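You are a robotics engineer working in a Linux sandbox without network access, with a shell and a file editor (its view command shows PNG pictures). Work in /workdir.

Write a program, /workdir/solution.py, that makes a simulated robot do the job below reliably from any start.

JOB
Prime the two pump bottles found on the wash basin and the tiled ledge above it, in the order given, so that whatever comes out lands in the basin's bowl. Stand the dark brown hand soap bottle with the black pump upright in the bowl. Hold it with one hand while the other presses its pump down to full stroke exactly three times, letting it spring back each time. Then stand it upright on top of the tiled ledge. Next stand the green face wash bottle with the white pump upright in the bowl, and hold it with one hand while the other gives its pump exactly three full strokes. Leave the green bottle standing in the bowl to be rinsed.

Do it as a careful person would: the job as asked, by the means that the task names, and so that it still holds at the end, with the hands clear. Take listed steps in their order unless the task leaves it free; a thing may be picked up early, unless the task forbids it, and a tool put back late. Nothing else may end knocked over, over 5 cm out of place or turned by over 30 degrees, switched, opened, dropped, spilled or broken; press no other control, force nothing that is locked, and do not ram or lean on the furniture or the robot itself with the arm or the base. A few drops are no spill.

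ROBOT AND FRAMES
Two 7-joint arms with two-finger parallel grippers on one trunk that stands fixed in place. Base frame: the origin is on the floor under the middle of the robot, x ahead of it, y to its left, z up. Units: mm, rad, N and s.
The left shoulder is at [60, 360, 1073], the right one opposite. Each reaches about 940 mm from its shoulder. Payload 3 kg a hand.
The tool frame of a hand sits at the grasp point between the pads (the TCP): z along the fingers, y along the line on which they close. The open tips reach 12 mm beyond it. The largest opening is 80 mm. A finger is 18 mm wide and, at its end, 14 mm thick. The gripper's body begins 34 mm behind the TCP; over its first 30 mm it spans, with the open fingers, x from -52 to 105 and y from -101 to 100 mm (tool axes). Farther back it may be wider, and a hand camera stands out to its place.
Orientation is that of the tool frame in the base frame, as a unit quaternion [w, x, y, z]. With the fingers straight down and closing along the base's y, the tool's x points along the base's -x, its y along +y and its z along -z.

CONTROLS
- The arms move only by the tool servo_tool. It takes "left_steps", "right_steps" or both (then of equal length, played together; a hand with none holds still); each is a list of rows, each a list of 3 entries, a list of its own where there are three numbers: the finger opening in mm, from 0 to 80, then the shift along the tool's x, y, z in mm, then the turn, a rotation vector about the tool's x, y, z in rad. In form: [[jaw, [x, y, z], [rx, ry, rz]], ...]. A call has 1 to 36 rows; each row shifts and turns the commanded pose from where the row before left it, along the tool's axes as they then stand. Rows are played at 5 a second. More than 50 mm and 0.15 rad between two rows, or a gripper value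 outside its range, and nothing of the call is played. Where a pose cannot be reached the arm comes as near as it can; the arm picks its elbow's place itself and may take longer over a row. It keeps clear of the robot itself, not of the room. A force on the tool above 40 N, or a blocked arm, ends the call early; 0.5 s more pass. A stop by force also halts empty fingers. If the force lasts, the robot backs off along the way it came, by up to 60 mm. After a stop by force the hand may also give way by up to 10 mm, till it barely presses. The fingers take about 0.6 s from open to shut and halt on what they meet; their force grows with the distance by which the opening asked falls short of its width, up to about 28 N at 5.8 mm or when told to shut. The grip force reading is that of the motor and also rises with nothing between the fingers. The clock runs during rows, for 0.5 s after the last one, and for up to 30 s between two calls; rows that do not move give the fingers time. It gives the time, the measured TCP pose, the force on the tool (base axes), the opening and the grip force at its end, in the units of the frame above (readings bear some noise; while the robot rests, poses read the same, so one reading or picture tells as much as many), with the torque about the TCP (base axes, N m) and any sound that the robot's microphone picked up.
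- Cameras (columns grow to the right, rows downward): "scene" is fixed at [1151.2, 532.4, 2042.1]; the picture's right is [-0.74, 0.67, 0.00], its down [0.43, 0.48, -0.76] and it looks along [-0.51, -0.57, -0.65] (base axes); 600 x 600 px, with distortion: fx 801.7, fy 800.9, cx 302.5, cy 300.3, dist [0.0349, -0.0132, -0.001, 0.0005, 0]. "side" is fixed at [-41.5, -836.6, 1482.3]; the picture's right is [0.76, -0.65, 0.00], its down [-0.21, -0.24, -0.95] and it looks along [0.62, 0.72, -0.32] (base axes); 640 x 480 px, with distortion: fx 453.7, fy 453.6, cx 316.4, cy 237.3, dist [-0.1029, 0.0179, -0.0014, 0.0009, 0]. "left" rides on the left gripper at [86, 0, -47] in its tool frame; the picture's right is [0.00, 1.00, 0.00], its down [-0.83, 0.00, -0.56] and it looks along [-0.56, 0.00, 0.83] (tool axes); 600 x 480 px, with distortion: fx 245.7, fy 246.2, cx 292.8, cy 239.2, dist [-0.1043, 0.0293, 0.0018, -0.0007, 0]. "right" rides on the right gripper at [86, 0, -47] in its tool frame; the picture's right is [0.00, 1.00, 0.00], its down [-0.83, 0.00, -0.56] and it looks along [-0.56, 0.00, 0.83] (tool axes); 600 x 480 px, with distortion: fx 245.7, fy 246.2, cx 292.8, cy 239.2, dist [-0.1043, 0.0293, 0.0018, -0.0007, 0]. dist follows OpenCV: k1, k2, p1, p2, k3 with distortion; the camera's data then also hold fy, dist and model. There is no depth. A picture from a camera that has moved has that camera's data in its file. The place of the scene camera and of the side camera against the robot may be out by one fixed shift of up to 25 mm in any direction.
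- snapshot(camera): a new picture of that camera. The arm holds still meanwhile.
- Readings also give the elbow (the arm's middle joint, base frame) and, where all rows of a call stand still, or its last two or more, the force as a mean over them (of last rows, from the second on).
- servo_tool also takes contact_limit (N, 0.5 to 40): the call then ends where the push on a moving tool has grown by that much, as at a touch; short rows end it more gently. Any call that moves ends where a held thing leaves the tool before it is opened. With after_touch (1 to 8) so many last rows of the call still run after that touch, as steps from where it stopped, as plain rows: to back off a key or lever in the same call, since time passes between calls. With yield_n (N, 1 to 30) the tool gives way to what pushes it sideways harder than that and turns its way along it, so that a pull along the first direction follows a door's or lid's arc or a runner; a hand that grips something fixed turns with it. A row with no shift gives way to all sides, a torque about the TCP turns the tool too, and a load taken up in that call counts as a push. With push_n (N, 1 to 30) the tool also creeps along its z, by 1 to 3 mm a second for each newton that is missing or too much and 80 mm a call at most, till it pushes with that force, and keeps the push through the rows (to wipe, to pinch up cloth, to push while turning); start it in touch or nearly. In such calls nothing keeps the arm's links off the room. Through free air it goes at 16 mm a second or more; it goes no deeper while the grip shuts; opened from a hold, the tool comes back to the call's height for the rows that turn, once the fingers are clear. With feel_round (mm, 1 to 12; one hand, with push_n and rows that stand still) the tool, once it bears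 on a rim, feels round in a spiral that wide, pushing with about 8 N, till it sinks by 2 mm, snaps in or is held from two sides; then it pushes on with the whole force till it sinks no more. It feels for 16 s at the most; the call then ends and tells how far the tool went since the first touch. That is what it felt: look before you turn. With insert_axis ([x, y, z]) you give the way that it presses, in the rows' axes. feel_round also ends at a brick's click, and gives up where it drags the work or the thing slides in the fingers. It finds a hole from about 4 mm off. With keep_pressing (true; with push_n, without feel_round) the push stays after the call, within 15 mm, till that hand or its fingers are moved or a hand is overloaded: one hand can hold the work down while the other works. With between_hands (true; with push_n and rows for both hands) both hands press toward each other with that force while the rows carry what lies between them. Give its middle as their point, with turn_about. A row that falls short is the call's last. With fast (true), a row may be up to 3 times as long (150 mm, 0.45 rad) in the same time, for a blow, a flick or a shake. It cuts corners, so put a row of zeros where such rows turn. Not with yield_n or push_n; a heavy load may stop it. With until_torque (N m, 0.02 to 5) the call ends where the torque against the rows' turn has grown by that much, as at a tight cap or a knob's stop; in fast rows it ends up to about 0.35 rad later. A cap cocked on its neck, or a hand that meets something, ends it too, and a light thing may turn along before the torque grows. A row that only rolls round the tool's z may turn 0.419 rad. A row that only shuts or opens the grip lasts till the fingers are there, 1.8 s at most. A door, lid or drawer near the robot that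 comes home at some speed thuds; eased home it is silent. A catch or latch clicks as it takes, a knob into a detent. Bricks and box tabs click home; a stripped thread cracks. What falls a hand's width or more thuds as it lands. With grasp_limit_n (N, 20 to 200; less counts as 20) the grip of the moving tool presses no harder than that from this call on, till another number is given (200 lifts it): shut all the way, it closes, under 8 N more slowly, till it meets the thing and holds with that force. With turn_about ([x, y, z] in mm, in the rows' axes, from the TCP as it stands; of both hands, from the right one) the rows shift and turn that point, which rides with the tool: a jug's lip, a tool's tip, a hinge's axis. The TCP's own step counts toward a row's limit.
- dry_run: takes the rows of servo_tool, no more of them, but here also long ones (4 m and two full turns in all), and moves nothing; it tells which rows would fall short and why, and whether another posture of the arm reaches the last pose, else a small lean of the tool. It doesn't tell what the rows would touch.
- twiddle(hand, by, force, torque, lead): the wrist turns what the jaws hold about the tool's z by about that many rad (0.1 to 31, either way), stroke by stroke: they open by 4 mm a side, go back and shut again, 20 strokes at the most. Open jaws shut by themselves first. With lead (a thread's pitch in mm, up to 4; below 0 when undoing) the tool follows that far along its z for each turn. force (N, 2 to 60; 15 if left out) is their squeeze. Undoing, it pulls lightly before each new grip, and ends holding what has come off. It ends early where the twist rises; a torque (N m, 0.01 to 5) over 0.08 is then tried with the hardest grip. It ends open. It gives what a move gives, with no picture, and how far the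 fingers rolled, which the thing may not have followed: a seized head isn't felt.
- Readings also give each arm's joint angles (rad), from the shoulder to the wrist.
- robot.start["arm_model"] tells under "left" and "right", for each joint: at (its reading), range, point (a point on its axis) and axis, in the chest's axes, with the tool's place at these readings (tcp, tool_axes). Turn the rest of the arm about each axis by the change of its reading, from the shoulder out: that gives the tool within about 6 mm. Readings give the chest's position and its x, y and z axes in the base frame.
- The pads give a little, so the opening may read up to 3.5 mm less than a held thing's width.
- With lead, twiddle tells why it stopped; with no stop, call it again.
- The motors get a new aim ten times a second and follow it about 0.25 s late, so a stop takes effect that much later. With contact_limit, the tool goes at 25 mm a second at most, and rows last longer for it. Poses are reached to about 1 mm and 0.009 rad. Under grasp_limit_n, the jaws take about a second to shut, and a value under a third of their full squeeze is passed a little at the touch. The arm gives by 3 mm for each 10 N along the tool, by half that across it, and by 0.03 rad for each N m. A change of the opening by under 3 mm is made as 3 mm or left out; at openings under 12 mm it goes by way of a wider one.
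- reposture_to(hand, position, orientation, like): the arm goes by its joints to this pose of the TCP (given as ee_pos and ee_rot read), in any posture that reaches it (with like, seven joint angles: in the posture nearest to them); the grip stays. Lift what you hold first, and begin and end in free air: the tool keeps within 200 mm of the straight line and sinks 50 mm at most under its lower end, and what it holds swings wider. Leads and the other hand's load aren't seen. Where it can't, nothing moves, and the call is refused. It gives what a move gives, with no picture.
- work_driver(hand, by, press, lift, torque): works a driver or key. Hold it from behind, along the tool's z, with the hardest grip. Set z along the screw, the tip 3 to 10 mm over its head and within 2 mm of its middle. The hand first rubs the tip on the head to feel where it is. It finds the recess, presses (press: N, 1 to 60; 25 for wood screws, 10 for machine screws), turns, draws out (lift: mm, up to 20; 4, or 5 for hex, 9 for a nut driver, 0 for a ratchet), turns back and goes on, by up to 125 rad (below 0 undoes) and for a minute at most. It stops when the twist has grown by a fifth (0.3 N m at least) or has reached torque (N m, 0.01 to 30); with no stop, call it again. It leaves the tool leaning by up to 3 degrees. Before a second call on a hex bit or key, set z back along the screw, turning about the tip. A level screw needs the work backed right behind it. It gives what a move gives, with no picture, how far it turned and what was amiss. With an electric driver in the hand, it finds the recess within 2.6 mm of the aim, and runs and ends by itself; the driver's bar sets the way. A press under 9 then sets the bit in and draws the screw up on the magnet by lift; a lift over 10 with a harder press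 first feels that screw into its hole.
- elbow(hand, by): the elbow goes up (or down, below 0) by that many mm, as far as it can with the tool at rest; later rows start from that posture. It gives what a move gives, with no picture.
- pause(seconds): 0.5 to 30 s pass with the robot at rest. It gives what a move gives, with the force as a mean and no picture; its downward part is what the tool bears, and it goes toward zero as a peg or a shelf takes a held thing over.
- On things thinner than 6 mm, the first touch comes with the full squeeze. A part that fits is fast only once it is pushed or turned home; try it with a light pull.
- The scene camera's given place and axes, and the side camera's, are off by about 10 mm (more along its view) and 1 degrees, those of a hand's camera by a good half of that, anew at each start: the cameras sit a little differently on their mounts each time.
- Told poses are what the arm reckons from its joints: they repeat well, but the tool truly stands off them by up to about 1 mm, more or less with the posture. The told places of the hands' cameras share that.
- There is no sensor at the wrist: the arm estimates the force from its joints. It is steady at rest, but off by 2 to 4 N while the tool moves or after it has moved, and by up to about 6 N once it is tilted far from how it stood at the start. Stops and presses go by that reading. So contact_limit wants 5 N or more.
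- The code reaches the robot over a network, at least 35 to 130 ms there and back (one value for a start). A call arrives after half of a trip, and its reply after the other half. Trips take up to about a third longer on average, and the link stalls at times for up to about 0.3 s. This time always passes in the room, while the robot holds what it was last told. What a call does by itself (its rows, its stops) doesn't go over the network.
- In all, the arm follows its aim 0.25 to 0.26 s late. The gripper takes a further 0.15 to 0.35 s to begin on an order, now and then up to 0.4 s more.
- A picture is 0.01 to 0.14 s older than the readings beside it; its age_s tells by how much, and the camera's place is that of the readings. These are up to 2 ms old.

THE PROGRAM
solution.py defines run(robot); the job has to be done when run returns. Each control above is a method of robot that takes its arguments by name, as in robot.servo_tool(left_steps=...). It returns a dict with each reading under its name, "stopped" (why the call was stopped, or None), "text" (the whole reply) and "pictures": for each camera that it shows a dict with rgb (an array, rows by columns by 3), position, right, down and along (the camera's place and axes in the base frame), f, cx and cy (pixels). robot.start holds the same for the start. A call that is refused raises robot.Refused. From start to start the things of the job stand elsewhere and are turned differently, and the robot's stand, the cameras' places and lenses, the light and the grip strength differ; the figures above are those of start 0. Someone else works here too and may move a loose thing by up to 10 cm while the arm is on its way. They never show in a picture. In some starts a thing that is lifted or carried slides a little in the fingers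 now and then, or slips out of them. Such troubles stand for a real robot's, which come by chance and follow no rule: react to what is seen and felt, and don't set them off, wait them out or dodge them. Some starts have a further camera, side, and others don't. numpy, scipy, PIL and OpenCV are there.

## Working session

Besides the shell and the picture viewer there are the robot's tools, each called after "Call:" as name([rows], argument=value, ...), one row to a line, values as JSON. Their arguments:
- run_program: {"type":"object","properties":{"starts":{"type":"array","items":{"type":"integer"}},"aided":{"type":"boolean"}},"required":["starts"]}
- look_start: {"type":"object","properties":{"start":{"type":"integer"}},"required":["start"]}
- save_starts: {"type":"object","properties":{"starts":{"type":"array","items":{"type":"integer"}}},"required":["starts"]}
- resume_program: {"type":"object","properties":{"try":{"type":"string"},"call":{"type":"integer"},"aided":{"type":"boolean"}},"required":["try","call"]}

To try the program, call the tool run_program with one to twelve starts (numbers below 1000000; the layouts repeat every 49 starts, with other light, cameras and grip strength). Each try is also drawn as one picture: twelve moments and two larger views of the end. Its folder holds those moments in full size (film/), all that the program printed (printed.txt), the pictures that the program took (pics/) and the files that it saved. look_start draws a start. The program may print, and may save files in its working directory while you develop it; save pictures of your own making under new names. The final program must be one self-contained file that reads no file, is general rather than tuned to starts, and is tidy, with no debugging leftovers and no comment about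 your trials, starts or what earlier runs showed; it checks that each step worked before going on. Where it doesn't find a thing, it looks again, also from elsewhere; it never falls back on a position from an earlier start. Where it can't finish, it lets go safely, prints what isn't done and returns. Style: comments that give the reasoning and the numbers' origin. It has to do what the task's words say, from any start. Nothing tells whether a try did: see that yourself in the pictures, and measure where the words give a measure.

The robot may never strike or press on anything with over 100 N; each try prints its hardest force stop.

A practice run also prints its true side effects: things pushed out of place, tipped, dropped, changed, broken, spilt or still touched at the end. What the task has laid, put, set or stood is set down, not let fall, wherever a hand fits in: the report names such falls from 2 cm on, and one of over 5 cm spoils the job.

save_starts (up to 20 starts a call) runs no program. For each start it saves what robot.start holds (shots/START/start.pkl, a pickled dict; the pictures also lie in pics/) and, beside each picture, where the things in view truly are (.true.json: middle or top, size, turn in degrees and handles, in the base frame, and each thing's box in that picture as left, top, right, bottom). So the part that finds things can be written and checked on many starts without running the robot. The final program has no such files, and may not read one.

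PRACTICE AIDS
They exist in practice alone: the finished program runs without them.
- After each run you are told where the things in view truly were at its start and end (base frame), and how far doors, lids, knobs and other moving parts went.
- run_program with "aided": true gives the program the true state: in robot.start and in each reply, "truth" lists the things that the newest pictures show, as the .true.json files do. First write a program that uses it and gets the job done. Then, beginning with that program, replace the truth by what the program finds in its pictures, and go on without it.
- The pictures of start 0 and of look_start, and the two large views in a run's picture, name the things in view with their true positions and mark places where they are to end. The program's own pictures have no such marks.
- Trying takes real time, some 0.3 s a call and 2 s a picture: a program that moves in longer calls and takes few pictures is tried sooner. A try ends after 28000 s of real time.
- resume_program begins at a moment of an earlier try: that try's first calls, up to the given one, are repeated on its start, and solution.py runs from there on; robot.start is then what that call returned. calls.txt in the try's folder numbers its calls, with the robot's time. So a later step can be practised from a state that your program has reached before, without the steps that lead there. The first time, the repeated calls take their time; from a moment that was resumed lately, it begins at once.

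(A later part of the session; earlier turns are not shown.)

```bash
cd /workdir && ls src dev runs | head -150 && wc -l src/*
```

```text
dev:
b1.py
b10.py
b11.py
b12.py
b2.py
b3.py
b4.py
b5.py
b6.py
b7.py
b8.py
b9.py
ba.py
brief.sh
c1.py
c2.py
cal.py
calls.py
cams.pkl
cams_start.pkl
common.py
core0.py
cover.py
ctrl.py
ctrl2.py
ctrl3.py
data.py
devhook.py
exp
exp1.py
exp2.py
exp3.py
exp4.py
fake.py
grips.py
hem.py
hops.py
hops2.py
hops3.py
hops4.py
log.py
meas.py
meas2.py
meas3.py
mkset.py
mkset2.py
o2.py
ov.py
padstat.py
resumehook.py
showrun.py
slides.py
sp.py
src_v1
src_v2
src_v3
src_v4
strokes.py
stub.py
t1.py
t2.py
t3.py
t4.py
t5.py
t6.py
tex.py
v1.py
v2.py
x48left.npy
x48right.npy

runs:
004_start48
005_start48
006_start2
007_start2
008_start2
009_start2
010_start2
011_start2
012_start25
012_start26
012_start3
012_start4
013_start103
013_start105
013_start107
013_start111
013_start117
013_start121
013_start126
013_start128
013_start132
013_start138
013_start146
013_start99
014_start200
014_start201
014_start202
015_start200
016_start200
016_start203
016_start204
016_start205
016_start206
016_start207
016_start208
016_start209
016_start210
016_start211
016_start212
016_start213
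017_start207
018_start200
019_start214
019_start215
019_start216
019_start217
019_start218
019_start219
019_start220
019_start221
019_start222
019_start223
019_start224
019_start225
020_start215
020_start226
020_start227
020_start228
020_start229
020_start230
020_start231
020_start232
020_start233
020_start234
020_start235
020_start236
021_start206

src:
1_base.py
2_world.py
3_plan.py
4_arms.py
5_a_room.py
5_b_bottles.py
6_job.py
  239 src/1_base.py
  170 src/2_world.py
  386 src/3_plan.py
   69 src/4_arms.py
  158 src/5_a_room.py
  263 src/5_b_bottles.py
  338 src/6_job.py
 1623 total
```

```bash
cd /workdir && cat src/6_job*
```

```text
# ------------------------------------------------------------------ the job

class Job:
    """Works in rounds: park the arms, see where the bottles stand, make the next move or the strokes."""

    STROKES = 3
    ROUNDS = 20         # five do the job; the rest are for setbacks
    FULL_PUSH = 30.0    # N; a pump takes 25 N at most, and the arm stops itself at 40 N
    GIVE = 0.3          # mm by which the arm gives for each N along the tool

    def __init__(self, robot):
        self.arms = Arms(robot)
        self.eyes = Eyes(self.arms)
        self.bottles = the_bottles()
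        self.plan, self.rng = None, np.random.default_rng(0)
        self.way_out = {hand: [] for hand in HANDS}     # poses that lead back to free air
        self.strokes = {bottle: 0 for bottle in self.bottles}
        self.unseen = list(self.bottles)

    def others(self, bottle):
        return [other for other in self.bottles if other is not bottle]

    # Going there and back.

    def travel(self, hand, way, obstacles, then=()):
        """Go through free air, checking after every two legs that the rest, and what follows then, still fits."""
        for i in range(0, len(way), 2):
            self.arms.glide(hand, way[i:i + 2], step=TRAVEL_STEP)
            rest = way[i + 2:] + list(then)
            if rest and not self.plan.arm_fits(hand, rest, obstacles):
                raise Setback(f"the {hand} arm strays from the posture that was foreseen")

    def go_to_stage(self, hand, visit, bottles, then=()):
        self.arms.jaw[hand] = float(visit.jaw)
        self.travel(hand, list(visit.way[:-2]), self.plan.around(hand, bottles), [*visit.way[-2:], *then])
        print('  stage', hand, 'off %.2f' % np.abs(self.arms.joints(hand) - visit.track[sum(Planner.TRAVEL)]).max(), 'merit %.0f' % visit.merit)  # DEV

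    def park(self, hand):
        way, self.way_out[hand] = self.way_out[hand], []
        if way:
            self.arms.glide(hand, way)
        self.arms.jaw[hand] = 80.0
        obstacles = self.plan.around(hand, self.bottles)
        for _ in range(4):
            if np.abs(self.arms.joints(hand) - PARKED).max() < 0.35:
                return
            way = self.plan.homeward(hand, obstacles)
            if way is None: print('  no way home', hand, self.arms.joints(hand))  # DEV
            if way is not None:
                self.travel(hand, way, obstacles)
        if norm(self.arms.tool(hand)[:3, 3] - tool_pose(hand, PARKED)[:3, 3]) > 50:
            raise Setback(f"the {hand} arm finds no way back")

    def park_both(self):
        """An arm that can't get out yet may be able to once the other has."""
        try:
            self.park("left")
        finally:
            self.park("right")

    # Looking.

    def learn_room(self, views):
        """Fit the room to the views and, if that works, look for the bottles in them afresh."""
        if not self.eyes.find_room(views):
            return False
        self.plan = Planner(self.eyes.room, self.arms.joints, self.rng)
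        for bottle in self.bottles:
            bottle.pose, bottle.seen_by = None, []
            self.eyes.find(bottle, views[:len(self.eyes.first_views)])
        return True

    def look_around(self):
        """The first pictures are good enough to park by; those from the parking places make the fit exact."""
        views = self.eyes.first_views
        if self.learn_room(views):
            self.park_both()
        else:
            # The arms start in free air, and the parking places lie over the robot itself.
            for hand in HANDS:
                self.arms.glide(hand, [shifted(self.arms.tool(hand), 80 * UP), tool_pose(hand, PARKED)])
        if not self.learn_room(views + self.eyes.views()) and self.plan is None:
            raise GiveUp("the wash basin wasn't found")

    def survey(self):
        """Find the bottles with the arms parked, and any that is missing from other places as well."""
        views = self.eyes.views()
        self.unseen = [bottle for bottle in self.bottles if not self.eyes.find(bottle, views)]
        for hand in 2 * HANDS:
            lookout = self.unseen and self.plan.lookout(hand)
            if lookout:
                self.go_to_stage(hand, lookout, [])
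                near = self.eyes.views(hand)
                self.unseen = [bottle for bottle in self.unseen
                               if not (self.eyes.find(bottle, near + views) or self.eyes.find(bottle, near))]
                self.park(hand)

    # Taking hold and carrying.

    def take_hold(self, hand, visit, bottle, width, then=()):
        """Bring the open hand round the bottle, looking on the way, and shut it.  Returns the aim's correction."""
        arms, eyes, planned, target = self.arms, self.eyes, bottle.pose, visit.way[-1]
        gone = Setback(f"the {bottle.name} bottle isn't as it seemed from afar")
        self.go_to_stage(hand, visit, self.others(bottle), then)
        if eyes.follow(bottle, eyes.views(hand, *sorted(set(bottle.seen_by) - set(HANDS)))) is False:
            raise gone
        self.way_out[hand] = [visit.way[-3]]
        # At the second stop the fingertips are level with the near side of the collar.
        for short in (STAND_OFF, 28):
            arms.glide(hand, [backed(target, short)])
            seen = eyes.follow(bottle, eyes.views(hand))
            self.way_out[hand] = [backed(target, STAND_OFF), visit.way[-3]]
            shift = apply(bottle.pose, bottle.middle) - apply(planned, bottle.middle)
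            target = shifted(visit.way[-1], shift)
            # More than the far view's errors means that the bottle was moved, and the plan no longer holds.
            if not (seen and norm(shift) < 12 and norm(turn_between(planned, bottle.pose)) < rad(17)
                    and self.plan.grip_fits(hand, target, visit.jaw, self.bottles)):
                raise gone
        arms.glide(hand, [target], step=8)
        arms.set_jaw(hand, 0)
        print('  grip', hand, visit.jaw, arms.opening(hand), arms.readings[hand + '_grasp_force'], arms.readings[hand + '_wrist_force'], shift)  # DEV
        # The pads give by up to 3.5 mm.
        if not width - 4 < arms.opening(hand) < width + 4:
            arms.set_jaw(hand, visit.jaw)
            raise Setback(f"the fingers missed the {bottle.name} bottle")
        return shift

    def stands(self, hand):
        """Whether the held bottle bears on something: 2.5 mm of the arm's give are a push of some 13 N."""
        before = self.arms.tool(hand)
        self.arms.try_glide(hand, [shifted(before, -2.5 * UP)] * 6)
        print('  stands? sank %.1f' % (before[2, 3] - self.arms.tool(hand)[2, 3]), self.arms.lift_force(hand))  # DEV
        return before[2, 3] - self.arms.tool(hand)[2, 3] < 1.2

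    def set_down(self, hand, end, grip, jaw):
        """Lower the bottle till it stands and let go, leaving the open hand at the pose end.

        A bottle that has slid stands sooner.  The force is an estimate, off by up to 6 N, so a touch
        counts from 8 N, and an early one is tried with a push, unless the pads are on the pump's
        head, which that would work.
        """
        arms = self.arms
        arms.glide(hand, [shifted(end, LIFT * UP)], step=8)
        for _ in range(6):
            touched = arms.try_glide(hand, [shifted(end, -15 * UP)], step=2.5, contact_limit=8)
            early = arms.tool(hand)[2, 3] - end[2, 3] > 4
            print('  down', touched and touched[:20], '%.1f' % (arms.tool(hand)[2, 3] - end[2, 3]), arms.opening(hand))  # DEV
            if not (touched and arms.holds(hand)):
                break
            if not early or arms.opening(hand) < grip - 2 or self.stands(hand):
                if early:
                    # The nozzle may have come to lie on a finger, which has to sink away before it moves far.
                    arms.set_jaw(hand, min(jaw, grip + 10))
                    why = arms.try_glide(hand, [end], step=4, contact_limit=12)
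                    print('  sunk', why and why[:20], '%.1f' % (arms.tool(hand)[2, 3] - end[2, 3]))  # DEV
                return arms.set_jaw(hand, jaw)
        raise Setback("the bottle wasn't felt to stand")

    def put_back(self, hand, way, start, grip, jaw):
        """After a mishap, stand the bottle where it came from or, failing that, on what is straight below."""
        arms = self.arms
        try:
            if arms.holds(hand):
                arms.glide(hand, way, step=12)
                return self.set_down(hand, start, grip, jaw)
        except Setback:
            if arms.holds(hand):
                arms.try_glide(hand, [shifted(arms.tool(hand), (BOWL_Z - LEDGE_Z - 100) * UP)], step=4, contact_limit=8)
                arms.set_jaw(hand, 80)
        # The bottle is loose somewhere under the fingers, so they leave it upward.
        above = shifted(arms.tool(hand), 20 * UP)
        self.way_out[hand] = [above, backed(above, STAND_OFF)]

    def move(self, bottle, transfer):
        arms, hand, jaw = self.arms, transfer.hand, transfer.visit.jaw
        shift = self.take_hold(hand, transfer.visit, bottle, transfer.width, transfer.carry + transfer.away)
        start, grip, (lift, via, over, end) = arms.tool(hand), arms.opening(hand), transfer.carry
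        way_back = [shifted(lift, shift)]
        try:
            arms.glide(hand, way_back, step=8)
            print('  lifted', arms.opening(hand))  # DEV
            # The pump's head is 3 mm slimmer than the collar, and a shoulder tapers.
            if abs(arms.opening(hand) - grip) > 2:
                raise Setback(f"the {bottle.name} bottle slid in the fingers")
            for T in (via, over):
                arms.glide(hand, [T], step=16)
                way_back.insert(0, T)
                print('  leg', arms.opening(hand), end='')  # DEV
            self.set_down(hand, end, grip, jaw)
        except Setback:
            self.put_back(hand, way_back, start, grip, jaw)
            raise
        place = end @ inv(transfer.tool)
        bottle.pose = pose(rot(2, heading(end @ inv(start) @ bottle.pose)), place[:3, 3])
        self.way_out[hand] = transfer.away[1:]
        arms.glide(hand, transfer.away[:1], step=12)
        if not self.eyes.follow(bottle, self.eyes.views(hand)):
            raise Setback(f"the {bottle.name} bottle doesn't stand where it was put")

    def bring(self, bottle, places, merits):
        """Stand the bottle at one of the places or, failing that, where it is easier to take."""
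        others = self.others(bottle)
        transfer = self.plan.transfer(bottle, places, merits, others)
        if transfer is None:
            print('  SPARE')  # DEV
            transfer = self.plan.transfer(bottle, *self.plan.spare_places(bottle, others), others)
        if transfer is None:
            raise Setback(f"no way was found to take the {bottle.name} bottle")
        print('-- move', bottle.name, transfer.hand, 'm%.0f' % transfer.merit, DESC(self.plan.room, transfer.visit.way[-1]), DESC(self.plan.room, transfer.carry[-1]), self.arms.readings['t'])  # DEV
        self.move(bottle, transfer)

    # Pumping.

    def stroke(self, hand, bottom):
        """Press the pump to its stop, which the tool should meet at the pose bottom, and let it spring back.

        The stop is reached when the tool sinks no more though it is told to, or pushes harder than
        any pump resists.  The steps are small enough to stay under the arm's force limit.
        """
        arms, free, full = self.arms, self.arms.lift_force(hand), False
        try:
            # The pump's spring takes some 15 N, for which the arm gives by about 4 mm.
            overloaded = arms.try_glide(hand, [shifted(bottom, -4 * UP)], step=3)
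            height = arms.tool(hand)[2, 3] - bottom[2, 3]
            while not (full or overloaded) and height > -5:
                step = np.clip(self.GIVE * (self.FULL_PUSH + 2 - (arms.lift_force(hand) - free)), 1, 2.5)
                overloaded = arms.try_glide(hand, [shifted(arms.tool(hand), -step * UP)], step=2)
                last, height = height, arms.tool(hand)[2, 3] - bottom[2, 3]
                push = arms.lift_force(hand) - free
                print('    push %.1f %.1f' % (push, height), overloaded or '', end='')  # DEV
                full = push > self.FULL_PUSH or (push > 15 and last - height < step / 6)
            print()  # DEV
        finally:
            arms.try_glide(hand, [shifted(bottom, (Bottle.STROKE + 8 + self.GIVE * self.FULL_PUSH) * UP)], step=4)
            arms.call("pause", seconds=1)
        # From a stop by force the arm gives way by some 4 mm before its height is read.
        return bool(full or overloaded) and -5 < height < (9 if overloaded else 5)

    def prime(self, bottle, priming):
        arms, holder, presser = self.arms, priming.hand, OTHER[priming.hand]
        print('-- prime', holder, 'm%.0f' % priming.merit, DESC(self.plan.room, priming.hold.way[-1]), DESC(self.plan.room, priming.press.way[-1]), self.arms.readings['t'])  # DEV
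        shift = self.take_hold(holder, priming.hold, bottle, 2 * bottle.collar[2])
        try:
            stage, above, bottom = priming.press.way[-3:]
            bottom = shifted(bottom, shift)
            self.go_to_stage(presser, priming.press, self.others(bottle))
            self.way_out[presser] = [above, stage]
            arms.glide(presser, [above])
            arms.glide(presser, [shifted(bottom, (Bottle.STROKE + 8) * UP)], step=8)
            while not self.primed(bottle):
                if not arms.holds(holder):
                    raise Setback(f"the {bottle.name} bottle is no longer held")
                if not self.stroke(presser, bottom):
                    raise Setback("the pump wasn't felt to reach its stop")
                self.strokes[bottle] += 1
        finally:
            try:
                self.park(presser)
            finally:
                arms.set_jaw(holder, priming.hold.jaw)

    # The steps.

    def where(self, bottle):
        """Where the bottle stands, in the room frame; nan if it lies or has never been seen."""
        if bottle.pose is None or lies(bottle.pose):
            return np.full(3, np.nan)
        return apply(inv(self.plan.room), bottle.pose[:3, 3])

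    def primed(self, bottle):
        return self.strokes[bottle] == self.STROKES

    def in_bowl(self, bottle):
        return abs(self.where(bottle)[2] - BOWL_Z) < 10

    def on_ledge(self, bottle):
        u, _, z = self.where(bottle)
        return abs(z - LEDGE_Z) < 10 and u > WALL_U + bottle.half_axes[0]

    def to_bowl(self, bottle):
        self.bring(bottle, *self.plan.bowl_places(bottle, self.others(bottle)))

    def to_ledge(self, bottle):
        self.bring(bottle, *self.plan.ledge_places(self.others(bottle)))

    def to_primed(self, bottle):
        """Prime the bottle if it stands with its nozzle over the bowl's floor, within both hands' reach."""
        u, v, _ = self.where(bottle)
        # The flat floor reaches to 100 and 150 mm, and the nozzle's tip is some 40 mm off the axis.
        ready = self.in_bowl(bottle) and abs(u) < 65 and abs(v) < 115
        primings = self.plan.primings(bottle, bottle.pose, self.others(bottle)) if ready else []
        if primings:
            self.prime(bottle, primings[0])
        else:
            self.to_bowl(bottle)

    def undone(self):
        """What is still to do, in its order: the bottle, the move that gets on with it, and its name."""
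        soap, wash = self.bottles
        steps = [(soap, self.primed, self.to_primed, "prime the hand soap in the bowl"),
                 (soap, self.on_ledge, self.to_ledge, "stand the hand soap on the ledge"),
                 (wash, self.primed, self.to_primed, "prime the face wash in the bowl"),
                 (wash, self.in_bowl, self.to_bowl, "leave the face wash standing in the bowl")]
        return [(bottle, move, name) for bottle, done, move, name in steps if not done(bottle)]

    def do(self):
        for _ in range(self.ROUNDS):
            try:
                if self.plan is None:
                    self.look_around()
                self.park_both()
                self.survey()
                if not self.undone():
                    return
                bottle, move, _ = self.undone()[0]
                if bottle in self.unseen:
                    raise GiveUp(f"the {bottle.name} bottle isn't seen anywhere")
                move(bottle)
            except Setback as setback:
                print(f"Setback: {setback}")
        raise GiveUp("there were too many setbacks")


def run(robot):
    job = Job(robot)
    try:
        job.do()
    except GiveUp as reason:
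        # Every move ends with open fingers, whatever befalls it, so only the arms are left to clear.
        print(f"Giving up: {reason}.")
        if job.plan is not None:
            with suppress(Setback):
                job.park_both()
    for _, _, name in job.undone():
        print(f"Not done: {name}.")
    for bottle in job.unseen:
        print(f"The {bottle.name} bottle wasn't seen at the end.")
```

```bash
cd /workdir && cat src/4_arms.py && cat dev/exp/head.py && cat dev/resumehook.py && cat build.py && cat dev/strokes.py; ls runs/021_start206; cat runs/021_start206/printed.txt; cat /tmp/cover1.txt | tail -5; ps aux | grep python | head
```

```text
# ------------------------------------------------------------------- moving

TRAVEL_STEP = 32.0      # mm to a row in free air: 160 mm and 0.64 rad a second


class Arms:
    """The robot's controls, and the readings that they gave last."""

    def __init__(self, robot):
        self.robot, self.readings = robot, dict(robot.start)
        self.jaw = {hand: 80.0 for hand in HANDS}

    def call(self, name, **arguments):
        try:
            reply = getattr(self.robot, name)(**arguments)
        except self.robot.Refused as refusal:
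            raise Setback(f"{name} was refused: {refusal}") from None
        self.readings.update(reply)
        return reply

    def joints(self, hand):
        return np.array(self.readings[hand + "_joint angles"], float)

    def tool(self, hand):
        w, x, y, z = self.readings[hand + "_ee_rot"]
        return pose(Rotation.from_quat([x, y, z, w]).as_matrix(), self.readings[hand + "_ee_pos"])

    def opening(self, hand):
        return self.readings[hand + "_opening"]

    def holds(self, hand):
        return self.jaw[hand] == 0 and self.opening(hand) > 3

    def lift_force(self, hand):
        """Upward force on the tool."""
        return self.readings[hand + "_wrist_force"][2]

    def picture(self, camera):
        return self.call("snapshot", camera=camera)["pictures"][camera]

    def play(self, hand, steps, **limits):
        """Play pose steps, each in the tool's own axes; returns why that was stopped, or None."""
        rows = [[self.jaw[hand], step[:3, 3].tolist(), Rotation.from_matrix(step[:3, :3]).as_rotvec().tolist()]
                for step in steps]
        for i in range(0, len(rows), 36):
            stopped = self.call("servo_tool", **{hand + "_steps": rows[i:i + 36]}, **limits)["stopped"]
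            if stopped:
                return stopped
        return None

    def set_jaw(self, hand, jaw):
        """The fingers need up to 0.75 s to begin and 0.6 s to move: six rows and the call's half second."""
        self.jaw[hand] = float(jaw)
        self.play(hand, [pose()] * 6)

    def try_glide(self, hand, way, step=20.0, **limits):
        """Go in straight lines through the poses, step mm (or step / 250 rad) to a row."""
        poses = [self.tool(hand)]
        for goal in way:
            poses += between(poses[-1], goal, int(span(poses[-1], goal) / step) + 1)
        return self.play(hand, [inv(a) @ b for a, b in zip(poses, poses[1:])], **limits)

    def glide(self, hand, way, step=20.0, **limits):
        """As try_glide, but the last pose has to be reached."""
        stopped = self.try_glide(hand, way, step, **limits)
        miss = norm(self.tool(hand)[:3, 3] - way[-1][:3, 3])
        if stopped or miss > 12:
            raise Setback(f"the {hand} hand stayed {miss:.0f} mm short: {stopped}")
import numpy as np, pickle
from scipy.spatial.transform import Rotation
np.set_printoptions(precision=1,suppress=True)
class X:
    def __init__(s,robot,h): s.r=robot;s.h=h;s.last=dict(robot.start);s.log=[];s.jaw=0
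    def R(s):
        w,x,y,z=s.last[s.h+'_ee_rot'];return Rotation.from_quat([x,y,z,w]).as_matrix()
    def say(s,tag,r): print(tag,r.get('t'),r[s.h+'_ee_pos'],'F',r[s.h+'_wrist_force'],r.get(s.h+'_mean force'),'T',r[s.h+'_wrist_torque'],'o',r[s.h+'_opening'],(r['stopped'] or '')[:60])
    def go(s,d=(0,0,0),n=1,tool=False,**k):
        d=np.array(d,float)/n
        if not tool: d=s.R().T@d
        r=s.r.servo_tool(**{s.h+'_steps':[[s.jaw,d.tolist(),[0,0,0]]]*n},**k);s.last.update(r);s.log.append(('servo',k,dict(r)));s.say(str(d*n),r);return r
    def open(s,j): s.jaw=j;s.go(n=6)
    def pic(s,c=None):
        r=s.r.snapshot(camera=c or s.h);s.log.append(('snapshot',{'camera':c or s.h},dict(r)));print('pic',len(s.log))
    def save(s): pickle.dump((s.r.start,s.log),open('log.pkl','wb'))

_PRIMED = (3, 0)
_init0 = Job.__init__
def _init(self, robot):
    pics = {}
    for cam in ('scene', 'side', 'left', 'right'):
        try: pics[cam] = robot.snapshot(camera=cam)['pictures'][cam]
        except robot.Refused: pass
    robot.start['pictures'] = pics
    _init0(self, robot)
    for b, n in zip(self.bottles, _PRIMED): self.strokes[b] = n
Job.__init__ = _init
_note0 = Eyes.note
def _note(self, bottle, sighting):
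    ok = _note0(bottle, sighting)
    th = {t['name']: t for t in self.arms.readings.get('truth', [])}
    t, p = th.get(bottle.name + ' bottle'), th.get(bottle.name + ' pump')
    if ok and t:
        k = int(bottle.name != 'hand soap')
        m = apply(bottle.pose, (0, 0, (69, 66)[k])); pp = apply(bottle.pose, ((6.2, 0, 161), (5, 0, 154))[k])
        print('      TRUTH', bottle.name, t['centre'], 'tilt', t.get('tilt'), 'err', m - t['centre'], 'pump', p and p.get('centre') and (pp - m) - (np.array(p['centre']) - t['centre']))
    return ok
Eyes.note = _note
"""python3 build.py final|dev|stub"""
import sys,glob,re
mode=sys.argv[1];parts=sorted(glob.glob('/workdir/src/[1-9]_*.py'))
if mode=='stub': parts=[p for p in parts if '/5_' not in p];parts.insert(-1,'/workdir/dev/stub.py')
text='\n'.join(open(p).read().rstrip('\n')+'\n' for p in parts)
if mode=='final': text=''.join(l for l in text.splitlines(True) if '# DEV' not in l)
else: text+=open('/workdir/dev/devhook.py').read()
if mode=='resume': text+=open('/workdir/dev/resumehook.py').read().replace('(3, 0)',sys.argv[2] if len(sys.argv)>2 else '(3, 0)')
text=re.sub(r'\n{2,}(# -{10})',r'\n\n\n\1',text)
compile(text,'solution.py','exec');open('/workdir/solution.py','w').write(text);print(mode,text.count('\n'),'lines')
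import sys,re,glob
for d in sorted(sum((glob.glob(a) for a in sys.argv[1:]),[])):
    try: t=open(d+'/trace.txt').read()
    except: t=open(d+'/printed.txt').read()
    out=[]
    for blk in t.split('-- prime')[1:]:
        blk=blk.split('\n--')[0];lean=re.findall(r't(\d+) ',blk.split('\n')[0])[-1]
        S=[re.findall(r'push (\S+) (\S+)',l) for l in blk.splitlines() if 'push' in l]
        out.append('t'+lean+' '+' '.join('%s@%.0f/%d'%(s[-1][1],float(s[-1][0]),len(s)) for s in S))
    print(d[-3:],' | '.join(out))
calls.txt
film
film.png
printed.txt
solution.py
before [383.1, 307.4, 935.5] [9.7]
[383.3, 307.0, 937.3] [-1.5, 0.2, 11.8] stopped in row 2 (left hand): the force on the tool passed its limit at 40 N (the readings are from after the stop); the commanded pose is now the measured one [7.8]
11 hand soap 213 -214 151 BOWL124
13 face wash 362 -130 177 BOWL125
22 hand soap 247 -100 -132 BOWL76
47 face wash 364 -103 28 BOWL102
4 hand soap 233 -141 160 BOWL122
agent     8834  0.0  0.0   4320  2692 ?        S    19:18   0:00 grep python
```

```bash
cd /workdir && cat src/1_base.py src/2_world.py
```

```text
"""Prime two pump bottles in a wash basin with a two-armed robot.

The program finds the basin and the bottles in its pictures, and plans every
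move against a model of the arms and of the fittings round the basin.  Each
bottle is stood in the bowl and let go, then held by its collar with one hand,
nozzle pointing away from that hand, while the other hand presses the pump.
After every step it looks again, so a bottle that was moved, has slid or has
fallen over is found anew, and is stood up before the job goes on.

Units are mm, rad and N.  Poses are 4 x 4 matrices in the base frame unless a
name or comment says otherwise.  Two more frames are used:
  room:   origin on the floor under the middle of the bowl, u towards the wall,
          v to the left along it, z up;
  bottle: origin in the middle of its foot, x along its nozzle, z up.
"""
from collections import namedtuple
from contextlib import suppress

import cv2
import numpy as np
from scipy.ndimage import map_coordinates
from scipy.optimize import least_squares, minimize
from scipy.spatial.transform import Rotation

HANDS = ("left", "right")
OTHER = {"left": "right", "right": "left"}
UP = np.array([0.0, 0.0, 1.0])
inv, norm, rad = np.linalg.inv, np.linalg.norm, np.radians


class Setback(Exception):
    """A step went wrong in a way that a fresh look and a new plan may mend."""


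class GiveUp(Exception):
    """The job can't be finished safely."""


# ---------------------------------------------------------------- geometry

def rot(axis, angle):
    """Rotation matrices about axis 0, 1 or 2, for any array of angles."""
    angle = np.asarray(angle, float)
    i, j = (axis + 1) % 3, (axis + 2) % 3
    R = np.zeros(angle.shape + (3, 3))
    R[..., axis, axis] = 1
    R[..., i, i] = R[..., j, j] = np.cos(angle)
    R[..., j, i] = np.sin(angle)
    R[..., i, j] = -R[..., j, i]
    return R


def pose(R=np.eye(3), p=(0, 0, 0)):
    R, p = np.asarray(R, float), np.asarray(p, float)
    T = np.zeros(np.broadcast_shapes(R.shape[:-2], p.shape[:-1]) + (4, 4))
    T[..., :3, :3], T[..., :3, 3], T[..., 3, 3] = R, p, 1
    return T


def shifted(T, by):
    return pose(p=by) @ T


def backed(T, mm):
    """The tool pose T drawn back along its fingers."""
    return T @ pose(p=(0, 0, -mm))


def apply(T, points):
    """Points (n, 3) moved by one pose, or by each of a stack of poses."""
    offset = T[..., None, :3, 3] if T.ndim > 2 else T[:3, 3]
    return np.asarray(points, float) @ np.swapaxes(T[..., :3, :3], -1, -2) + offset


def unit(v):
    v = np.asarray(v, float)
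    return v / norm(v, axis=-1, keepdims=True)


def wrap(angle):
    return (angle + np.pi) % (2 * np.pi) - np.pi


def heading(T):
    return np.arctan2(T[..., 1, 0], T[..., 0, 0])


def lies(T):
    """Whether a bottle at the pose T is on its side."""
    return T[2, 2] < 0.5


def turn_between(A, B):
    """Rotation vector, in base axes, that takes pose A to pose B by less than half a turn."""
    R = B[..., :3, :3] @ np.swapaxes(A[..., :3, :3], -1, -2)
    axis = np.stack([R[..., 2, 1] - R[..., 1, 2], R[..., 0, 2] - R[..., 2, 0], R[..., 1, 0] - R[..., 0, 1]], -1)
    length = norm(axis, axis=-1, keepdims=True) + 1e-12
    return axis / length * np.arctan2(length, np.trace(R, axis1=-2, axis2=-1)[..., None] - 1)


def span(A, B):
    """Length of the way between two poses; a turn of 1 rad counts as 250 mm."""
    return max(norm(B[:3, 3] - A[:3, 3]), 250 * norm(turn_between(A, B)))


def between(A, B, count):
    """count evenly spaced poses on the straight way from A (left out) to B."""
    turn = Rotation.from_rotvec(turn_between(A, B) / count).as_matrix()
    shift, poses = (B[..., :3, 3] - A[..., :3, 3]) / count, [A]
    for _ in range(count):
        poses.append(pose(turn @ poses[-1][..., :3, :3], poses[-1][..., :3, 3] + shift))
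    return poses[1:]


def combos(*values):
    """Every combination of the values, as one flat array for each."""
    return [a.ravel() for a in np.meshgrid(*values, indexing="ij")]


def ring(radius, z, count):
    a = np.arange(count) * 2 * np.pi / count
    return np.c_[radius * np.cos(a), radius * np.sin(a), np.full(count, z)]


# -------------------------------------------------------------- kinematics
# Link lengths and joint ranges are those of robot.start["arm_model"], written as
# modified Denavit-Hartenberg rows (a, d, alpha) for the right arm.  The left arm
# is its mirror image at the same joint readings.

LINKS = [pose(rot(0, rad(alpha))) @ pose(p=(a, 0, d)) for a, d, alpha in
         [(0, 333, 0), (0, 0, -90), (0, 316, 90), (82.5, 0, 90), (-82.5, 384, -90), (0, 0, 90), (88, 0, 90)]]
FLANGE = pose(rot(2, 0.75 * np.pi), (0, 0, 207))
FOOT = pose(p=(60, -360, 740))
SHOULDER = (FOOT @ LINKS[0])[:3, 3]
MIRROR = np.diag([1.0, -1, 1, 1])
Q_SIGN = np.array([1.0, 1, 1, -1, 1, -1, 1])
Q_ZERO = np.array([0, 0, 0, 0, 0, np.pi, np.pi / 4])
# The elbow is straight at 0.47 rad, so that is taken as its lower end.
Q_LOW = np.array([-2.86, -1.72, -2.86, 0.47, -2.86, -0.57, -3.64])
Q_HIGH = np.array([2.86, 1.72, 2.86, 3.03, 2.86, 3.12, 2.07])
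JOINT_ROOM = 0.17       # plans keep this far from the ends, since the arm may stray from the foreseen posture


def frames(hand, q):
    """Poses (n, 9, 4, 4) of the foot, the seven links and the tool."""
    angles = np.atleast_2d(q) * Q_SIGN + Q_ZERO
    F = np.empty((len(angles), 9, 4, 4))
    F[:, 0] = FOOT
    for i in range(7):
        F[:, i + 1] = F[:, i] @ LINKS[i] @ pose(rot(2, angles[:, i]))
    F[:, 8] = F[:, 7] @ FLANGE
    if hand == "left":
        F = MIRROR @ F
        F[:, 8] = F[:, 8] @ MIRROR
    return F


def tool_pose(hand, q):
    return frames(hand, q)[0, 8]


def joint_room(q):
    return np.minimum(q - Q_LOW, Q_HIGH - q).min(-1)


def postures(hand, T, rng, samples=24):
    """Joint readings that reach the tool poses T (n, 4, 4), and the index of each one's pose.

    With the last joint fixed the arm has a closed solution: the wrist's distance from
    the shoulder gives the elbow, its direction the joints 5 and 6, the rest the shoulder.
    """
    if hand == "left":
        T = MIRROR @ T @ MIRROR
    spread = (np.arange(samples) + rng.random((len(T), 1))) / samples
    t7 = Q_LOW[6] + spread * (Q_HIGH[6] - Q_LOW[6]) + Q_ZERO[6]
    wrist = T[:, None] @ inv(FLANGE) @ pose(rot(2, -t7)) @ inv(LINKS[6])
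    d = np.einsum("...ji,...j->...i", wrist[..., :3, :3], SHOULDER - wrist[..., :3, 3])
    x, y, z = np.moveaxis(d, -1, 0)
    upper, fore, offset = 316, 384, 82.5
    a, b = np.hypot(upper, offset), np.hypot(fore, offset)
    found = []
    with np.errstate(invalid="ignore", divide="ignore"):
        t4 = -(np.arctan2(offset, upper) + np.arctan2(offset, fore)
               + np.arccos(((d * d).sum(-1) - a * a - b * b) / (2 * a * b)))
        across = offset - offset * np.cos(t4) - upper * np.sin(t4)
        lean = np.arcsin((offset * np.sin(t4) - upper * np.cos(t4) - fore) / np.hypot(x, y))
        for t6 in (lean, np.pi - lean):
            t6 = (t6 - np.arctan2(y, x) + 1) % (2 * np.pi) - 1
            t5 = np.arctan2(z / across, (np.cos(t6) * x - np.sin(t6) * y) / across)
            R = wrist[..., :3, :3]
            for link, angle in ((5, t6), (4, t5), (3, t4)):
                R = R @ rot(2, -angle) @ LINKS[link][:3, :3].T
            for k in (1, -1):
                angles = [np.arctan2(k * R[..., 1, 2], k * R[..., 0, 2]), k * np.arccos(R[..., 2, 2]),
                          np.arctan2(k * R[..., 2, 1], -k * R[..., 2, 0]), t4, t5, t6, t7]
                found.append((np.stack(angles, -1) - Q_ZERO) * Q_SIGN)
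    Q = np.concatenate(found, 1)
    usable = joint_room(Q) > JOINT_ROOM
    return Q[usable], np.nonzero(usable)[0]


def jacobian(q):
    """The right tool's poses, and its motion (n, 7, 6) for each joint; 300 mm count as 1 rad."""
    F = frames("right", q)
    axes = F[:, 1:8, :3, 2] * Q_SIGN[:, None]
    return F[:, 8], np.concatenate([np.cross(axes, F[:, 8:, :3, 3] - F[:, 1:8, :3, 3]) / 300, axes], 2)


def least_change(J, motion):
    return (J @ np.linalg.solve(np.swapaxes(J, 1, 2) @ J + 1e-4 * np.eye(6), motion[..., None]))[..., 0]


def follow(hand, q, way, counts):
    """Foresee the joints while servo_tool takes the tool straight from pose to pose of way.

    servo_tool makes the least joint change for each bit of the way; this does the same in
    counts steps to a leg, by the midpoint rule.  It takes n start postures and n poses for each
    leg.  Returns the joints (n, steps, 7) and, for each start, the least room to a joint's end,
    which is below 0 where the arm can't follow.
    """
    if hand == "left":
        way = [MIRROR @ T @ MIRROR for T in way]
    q = np.array(np.broadcast_to(q, (len(way[0]), 7)))
    last, track, room = frames("right", q)[:, 8], [q], np.full(len(q), np.inf)
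    for goal, count in zip(way, counts):
        for T in between(last, goal, count):
            q, live = q.copy(), np.nonzero(room > 0)[0]
            if len(live):
                here, J = jacobian(q[live])
                miss = np.c_[(T[live, :3, 3] - here[:, :3, 3]) / 300, turn_between(here, T[live])]
                first = least_change(J, miss)
                step = least_change(jacobian(q[live] + first / 2)[1], miss)
                q[live] += step
                # Near a singular posture the two guesses differ, or the joints have to race.
                wild = (norm(step - first, axis=1) > 0.12) | (norm(step, axis=1) > 5 * norm(miss, axis=1) + 0.02)
                room[live] = np.minimum(room[live], np.where(wild, -1, joint_room(q[live])))
            track.append(q)
        last = goal
    return np.stack(track, 1), room

# ------------------------------------------------------- shapes and clearance
# The robot and the bottles are covered with balls (x, y, z, radius), the fittings with
# boxes and upright posts.  Sizes were measured in close pictures, the bowl's by touch.

# Balls in the links' frames, some 8 mm larger than the links.
LINK_BALLS = {
    0: [(0, 0, 70, 85), (-80, 0, 50, 85)],
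    1: [(0, -75, 0, 62), (0, -20, 0, 64), (0, 0, -130, 68)],
    2: [(0, 0, 20, 64), (0, 0, 75, 62), (0, -80, 15, 66), (0, -155, 0, 66)],
    3: [(0, 0, -85, 66), (40, 25, -30, 64), (82, 58, 0, 62), (82, 10, 0, 63)],
    4: [(0, 0, 10, 63), (0, 0, 58, 62), (-45, 40, 25, 64), (-82, 85, 0, 66)],
    5: [(0, 0, -220, 65), (0, 45, -180, 56), (0, 75, -140, 44), (0, 85, -100, 42), (0, 90, -55, 46),
        (0, 82, 0, 57), (0, 35, 0, 57)],
    6: [(0, 0, 5, 56), (45, 10, 5, 56), (88, 42, 0, 54), (88, 5, 0, 53), (88, -28, 0, 52)],
    7: [(0, 0, 72, 51), (42, 42, 83, 36)]}
ARM_LINK = np.array([link for link, balls in LINK_BALLS.items() for _ in balls])
ARM_BALLS = np.array([ball for balls in LINK_BALLS.values() for ball in balls], float)
# The gripper's body tapers to a palm 32 mm thick; then its camera, the camera's stalk,
# and the box on the other side.
PALM_BALLS = np.array(
    [(x, y, -45.5, 12) for x in (-5, 5) for y in np.linspace(-89, 89, 16)]
    + [(0, y, -64, 24) for y in np.linspace(-78, 78, 9)]
    + [(0, y, -88, 33 - abs(y) / 9) for y in np.linspace(-78, 78, 7)]
    + [(0, y, -110, 24) for y in (-75, 75)]
    + [(92, 0, -66, 23), (68, 0, -79, 11), (50, 0, -86, 11), (-38, 0, -55, 21), (-38, 0, -72, 21)])
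# One finger, with y counted from the face of its pad.
FINGER_BALLS = np.array([(-3, 7, 5, 7), (3, 7, 5, 7), (-3, 7, -3, 7), (3, 7, -3, 7), (-3, 12, -12, 8),
                         (3, 12, -12, 8), (0, 15, -21, 11), (0, 15, -30, 11.5)])


def hand_balls(jaw):
    finger = FINGER_BALLS + (0, jaw / 2, 0, 0)
    return np.r_[PALM_BALLS, finger, finger * (1, -1, 1, 1)]


def moved(T, balls):
    centres = apply(T, balls[:, :3])
    return np.concatenate([centres, np.broadcast_to(balls[:, 3:], centres.shape[:-1] + (1,))], -1)


def arm_balls(F):
    links = F[:, ARM_LINK, :3]
    centres = np.einsum("nsij,sj->nsi", links[..., :3], ARM_BALLS[:, :3]) + links[..., 3]
    return np.concatenate([centres, np.broadcast_to(ARM_BALLS[:, 3:], centres.shape[:-1] + (1,))], -1)


def robot_balls(hand, q, jaw):
    F = frames(hand, q)
    return np.concatenate([arm_balls(F), moved(F[:, 8], hand_balls(jaw))], 1)


def ball_gap(A, B):
    """Least gap between each set of balls in A (n, a, 4) and the balls B (b, 4) or (n, b, 4)."""
    A, B = A.astype("f4"), B.astype("f4")
    a, b = A[..., :3], B[..., :3]
    square = (a * a).sum(-1)[..., None] + (b * b).sum(-1)[..., None, :] - 2 * a @ np.swapaxes(b, -1, -2)
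    return ((np.sqrt(np.abs(square)) - B[..., None, :, 3]).min(-1) - A[..., 3]).min(-1)


def box(u0, u1, v0, v1, z0, z1):
    """A solid is its middle, its half sizes and the radius by which its plan is rounded out."""
    return (u0 + u1) / 2, (v0 + v1) / 2, (z0 + z1) / 2, (u1 - u0) / 2, (v1 - v0) / 2, (z1 - z0) / 2, 0


def post(u, v, radius, z0, z1):
    return u, v, (z0 + z1) / 2, 0, 0, (z1 - z0) / 2, radius


def solid_gap(centres, radii, solids):
    """Least gap between each set of balls (n, a) and the solids."""
    centres, solids = centres.astype("f4"), solids.astype("f4")
    u, v, z = (np.maximum(np.abs(centres[..., i, None] - solids[:, i]) - solids[:, 3 + i], 0) for i in range(3))
    flat = np.maximum(np.sqrt(u * u + v * v) - solids[:, 6], 0)
    return (np.sqrt((flat * flat + z * z).min(-1)) - radii).min(-1)


BOWL_Z, DECK_Z, LEDGE_Z = 766.5, 880.0, 1195.0      # the three levels on which bottles stand
WALL_U = 290.0                                      # the tiled wall, and the ledge's front edge
DRAIN = np.array([35.0, 0.0])
FITTINGS = np.array([
    box(WALL_U, 900, -1150, 412, 0, LEDGE_Z), box(495, 900, -2000, 2000, 0, 2500),
    box(455, 900, -300, 330, 1270, 2100),           # mirror
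    box(290, 900, 360, 1600, 1270, 2200),           # wall cabinet with its handles
    box(-290, 900, 470, 2000, 0, 895), box(20, 900, 510, 2000, 0, 1170),    # counter, things on it
    box(-150, 900, -1500, -1000, 0, 2500),          # shower curtain
    box(275, 900, -740, -480, 900, 1150),           # flush plate
    # The basin: its floor, and its sloping sides as two steps, the upper one being rim and deck.
    box(-197, 290, -300, 300, 600, BOWL_Z),
    box(-197, -110, -300, 300, 600, 820), box(105, 290, -300, 300, 600, 820),
    box(-197, 290, -300, -165, 600, 820), box(-197, 290, 165, 300, 600, 820),
    box(-197, -145, -300, 300, 600, DECK_Z), box(135, 290, -300, 300, 600, DECK_Z),
    box(-197, 290, -300, -230, 600, DECK_Z), box(-197, 290, 230, 300, 600, DECK_Z),
    # The tap's body, spout and lever, and the plug on the deck.
    post(238, 12, 23, 880, 1015), box(125, 238, -6, 30, 932, 963), box(150, 238, -2, 26, 1005, 1018),
    post(240, 245, 28, 880, 910),
    # What stands at the ledge's two ends: spray bottle, boxes, basket and plaster box.
    post(436, -269, 17, 1195, 1293), box(400, 500, -432, -322, 1195, 1305),
    box(325, 500, -1150, -535, 1195, 1420), box(330, 400, 290, 405, 1195, 1270)])
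# In the base frame: the robot's own table and mast, and the room behind it, which no camera shows.
ROBOT_STAND = np.array([box(-200, 165, -480, 480, 680, 740), box(-175, -65, -55, 55, 740, 1750),
                        box(-2000, -330, -2000, 2000, 0, 2500)])


class Bottle:
    """Shape of one pump bottle, in the bottle frame, and where it was last seen."""

    STROKE = 11.0

    def __init__(self, name, half_axes, long_axis, shoulder, collar, top, nozzle):
        self.name, self.half_axes, self.long_axis = name, half_axes, long_axis
        self.shoulder, self.collar, self.top, self.nozzle = shoulder, collar, top, nozzle
        self.middle, self.pose, self.doubts, self.seen_by = top / 2 * UP, None, None, []
        (long, short), (low, high, neck) = half_axes, collar
        oval = rot(2, long_axis)
        columns = [oval @ (x, 0, 0) for x in {long - short, short - long}]
        self.body_balls = np.array(
            [(*(c + (0, 0, z)), short) for c in columns for z in np.linspace(short, low + 1 - short, 5)]
            + [(*(oval @ (p * (long - 8, short - 8, 1))), 8) for p in ring(1, 8, 8)]
            + [(0, 0, (low + high) / 2, neck)])
        self.pump_balls = np.array(
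            [(0, 0, top - 9, 9)] + [(*p, 5.5) for p in ring(neck - 6.5, top - 5, 6)]
            + [(f * nozzle, 0, top - drop, 4.5) for f, drop in ((0.45, 4), (0.6, 4), (0.76, 5), (0.92, 9))])
        self.balls = np.r_[self.body_balls, self.pump_balls]


def the_bottles():
    """collar is its lower edge, upper edge and radius; nozzle is its reach from the axis."""
    return (Bottle("hand soap", half_axes=(34, 24.5), long_axis=rad(-28), shoulder=94,
                   collar=(121, 138, 13.3), top=168, nozzle=42),
            Bottle("face wash", half_axes=(32, 32), long_axis=0, shoulder=87,
                   collar=(113, 131, 14.5), top=160, nozzle=39))


class Obstacles:
    """The fittings, at the room's pose, and some balls: bottles and an arm that stands still."""

    def __init__(self, room, *balls):
        self.room, self.to_room = room, inv(room)
        self.balls = np.concatenate([np.array([[0, 0, 0, 1.0]]), *balls])

    def plus(self, *balls):
        return Obstacles(self.room, self.balls, *balls)

    def gap(self, balls):
        """Least gap for each set of balls (n, a, 4); in batches, which keeps the arrays small."""
        gaps = [np.empty(0)]
        for i in range(0, len(balls), 64):
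            B = balls[i:i + 64]
            centres, radii = B[..., :3], B[..., 3]
            gaps.append(np.minimum.reduce([solid_gap(apply(self.to_room, centres), radii, FITTINGS),
                                           solid_gap(centres, radii, ROBOT_STAND), ball_gap(B, self.balls)]))
        return np.concatenate(gaps)

    def hand_gap(self, T, jaw):
        return self.gap(moved(T, hand_balls(jaw)))

    def arm_gap(self, hand, q, load=None):
        """Gap of the links to the obstacles, and of wrist, gripper and load to their own arm."""
        F = frames(hand, q)
        arm = arm_balls(F)
        front = [arm[:, ARM_LINK >= 6], moved(F[:, 8], PALM_BALLS[32:])]
        if load is not None:
            front.append(moved(F[:, 8], load))
        own = ball_gap(np.concatenate(front, 1), arm[:, ARM_LINK <= 3])
        return np.minimum(self.gap(arm[:, ARM_LINK >= 2]), own)

    def whole_gap(self, hand, q, jaw):
        return np.minimum(self.arm_gap(hand, q), self.hand_gap(frames(hand, q)[:, 8], jaw))
```

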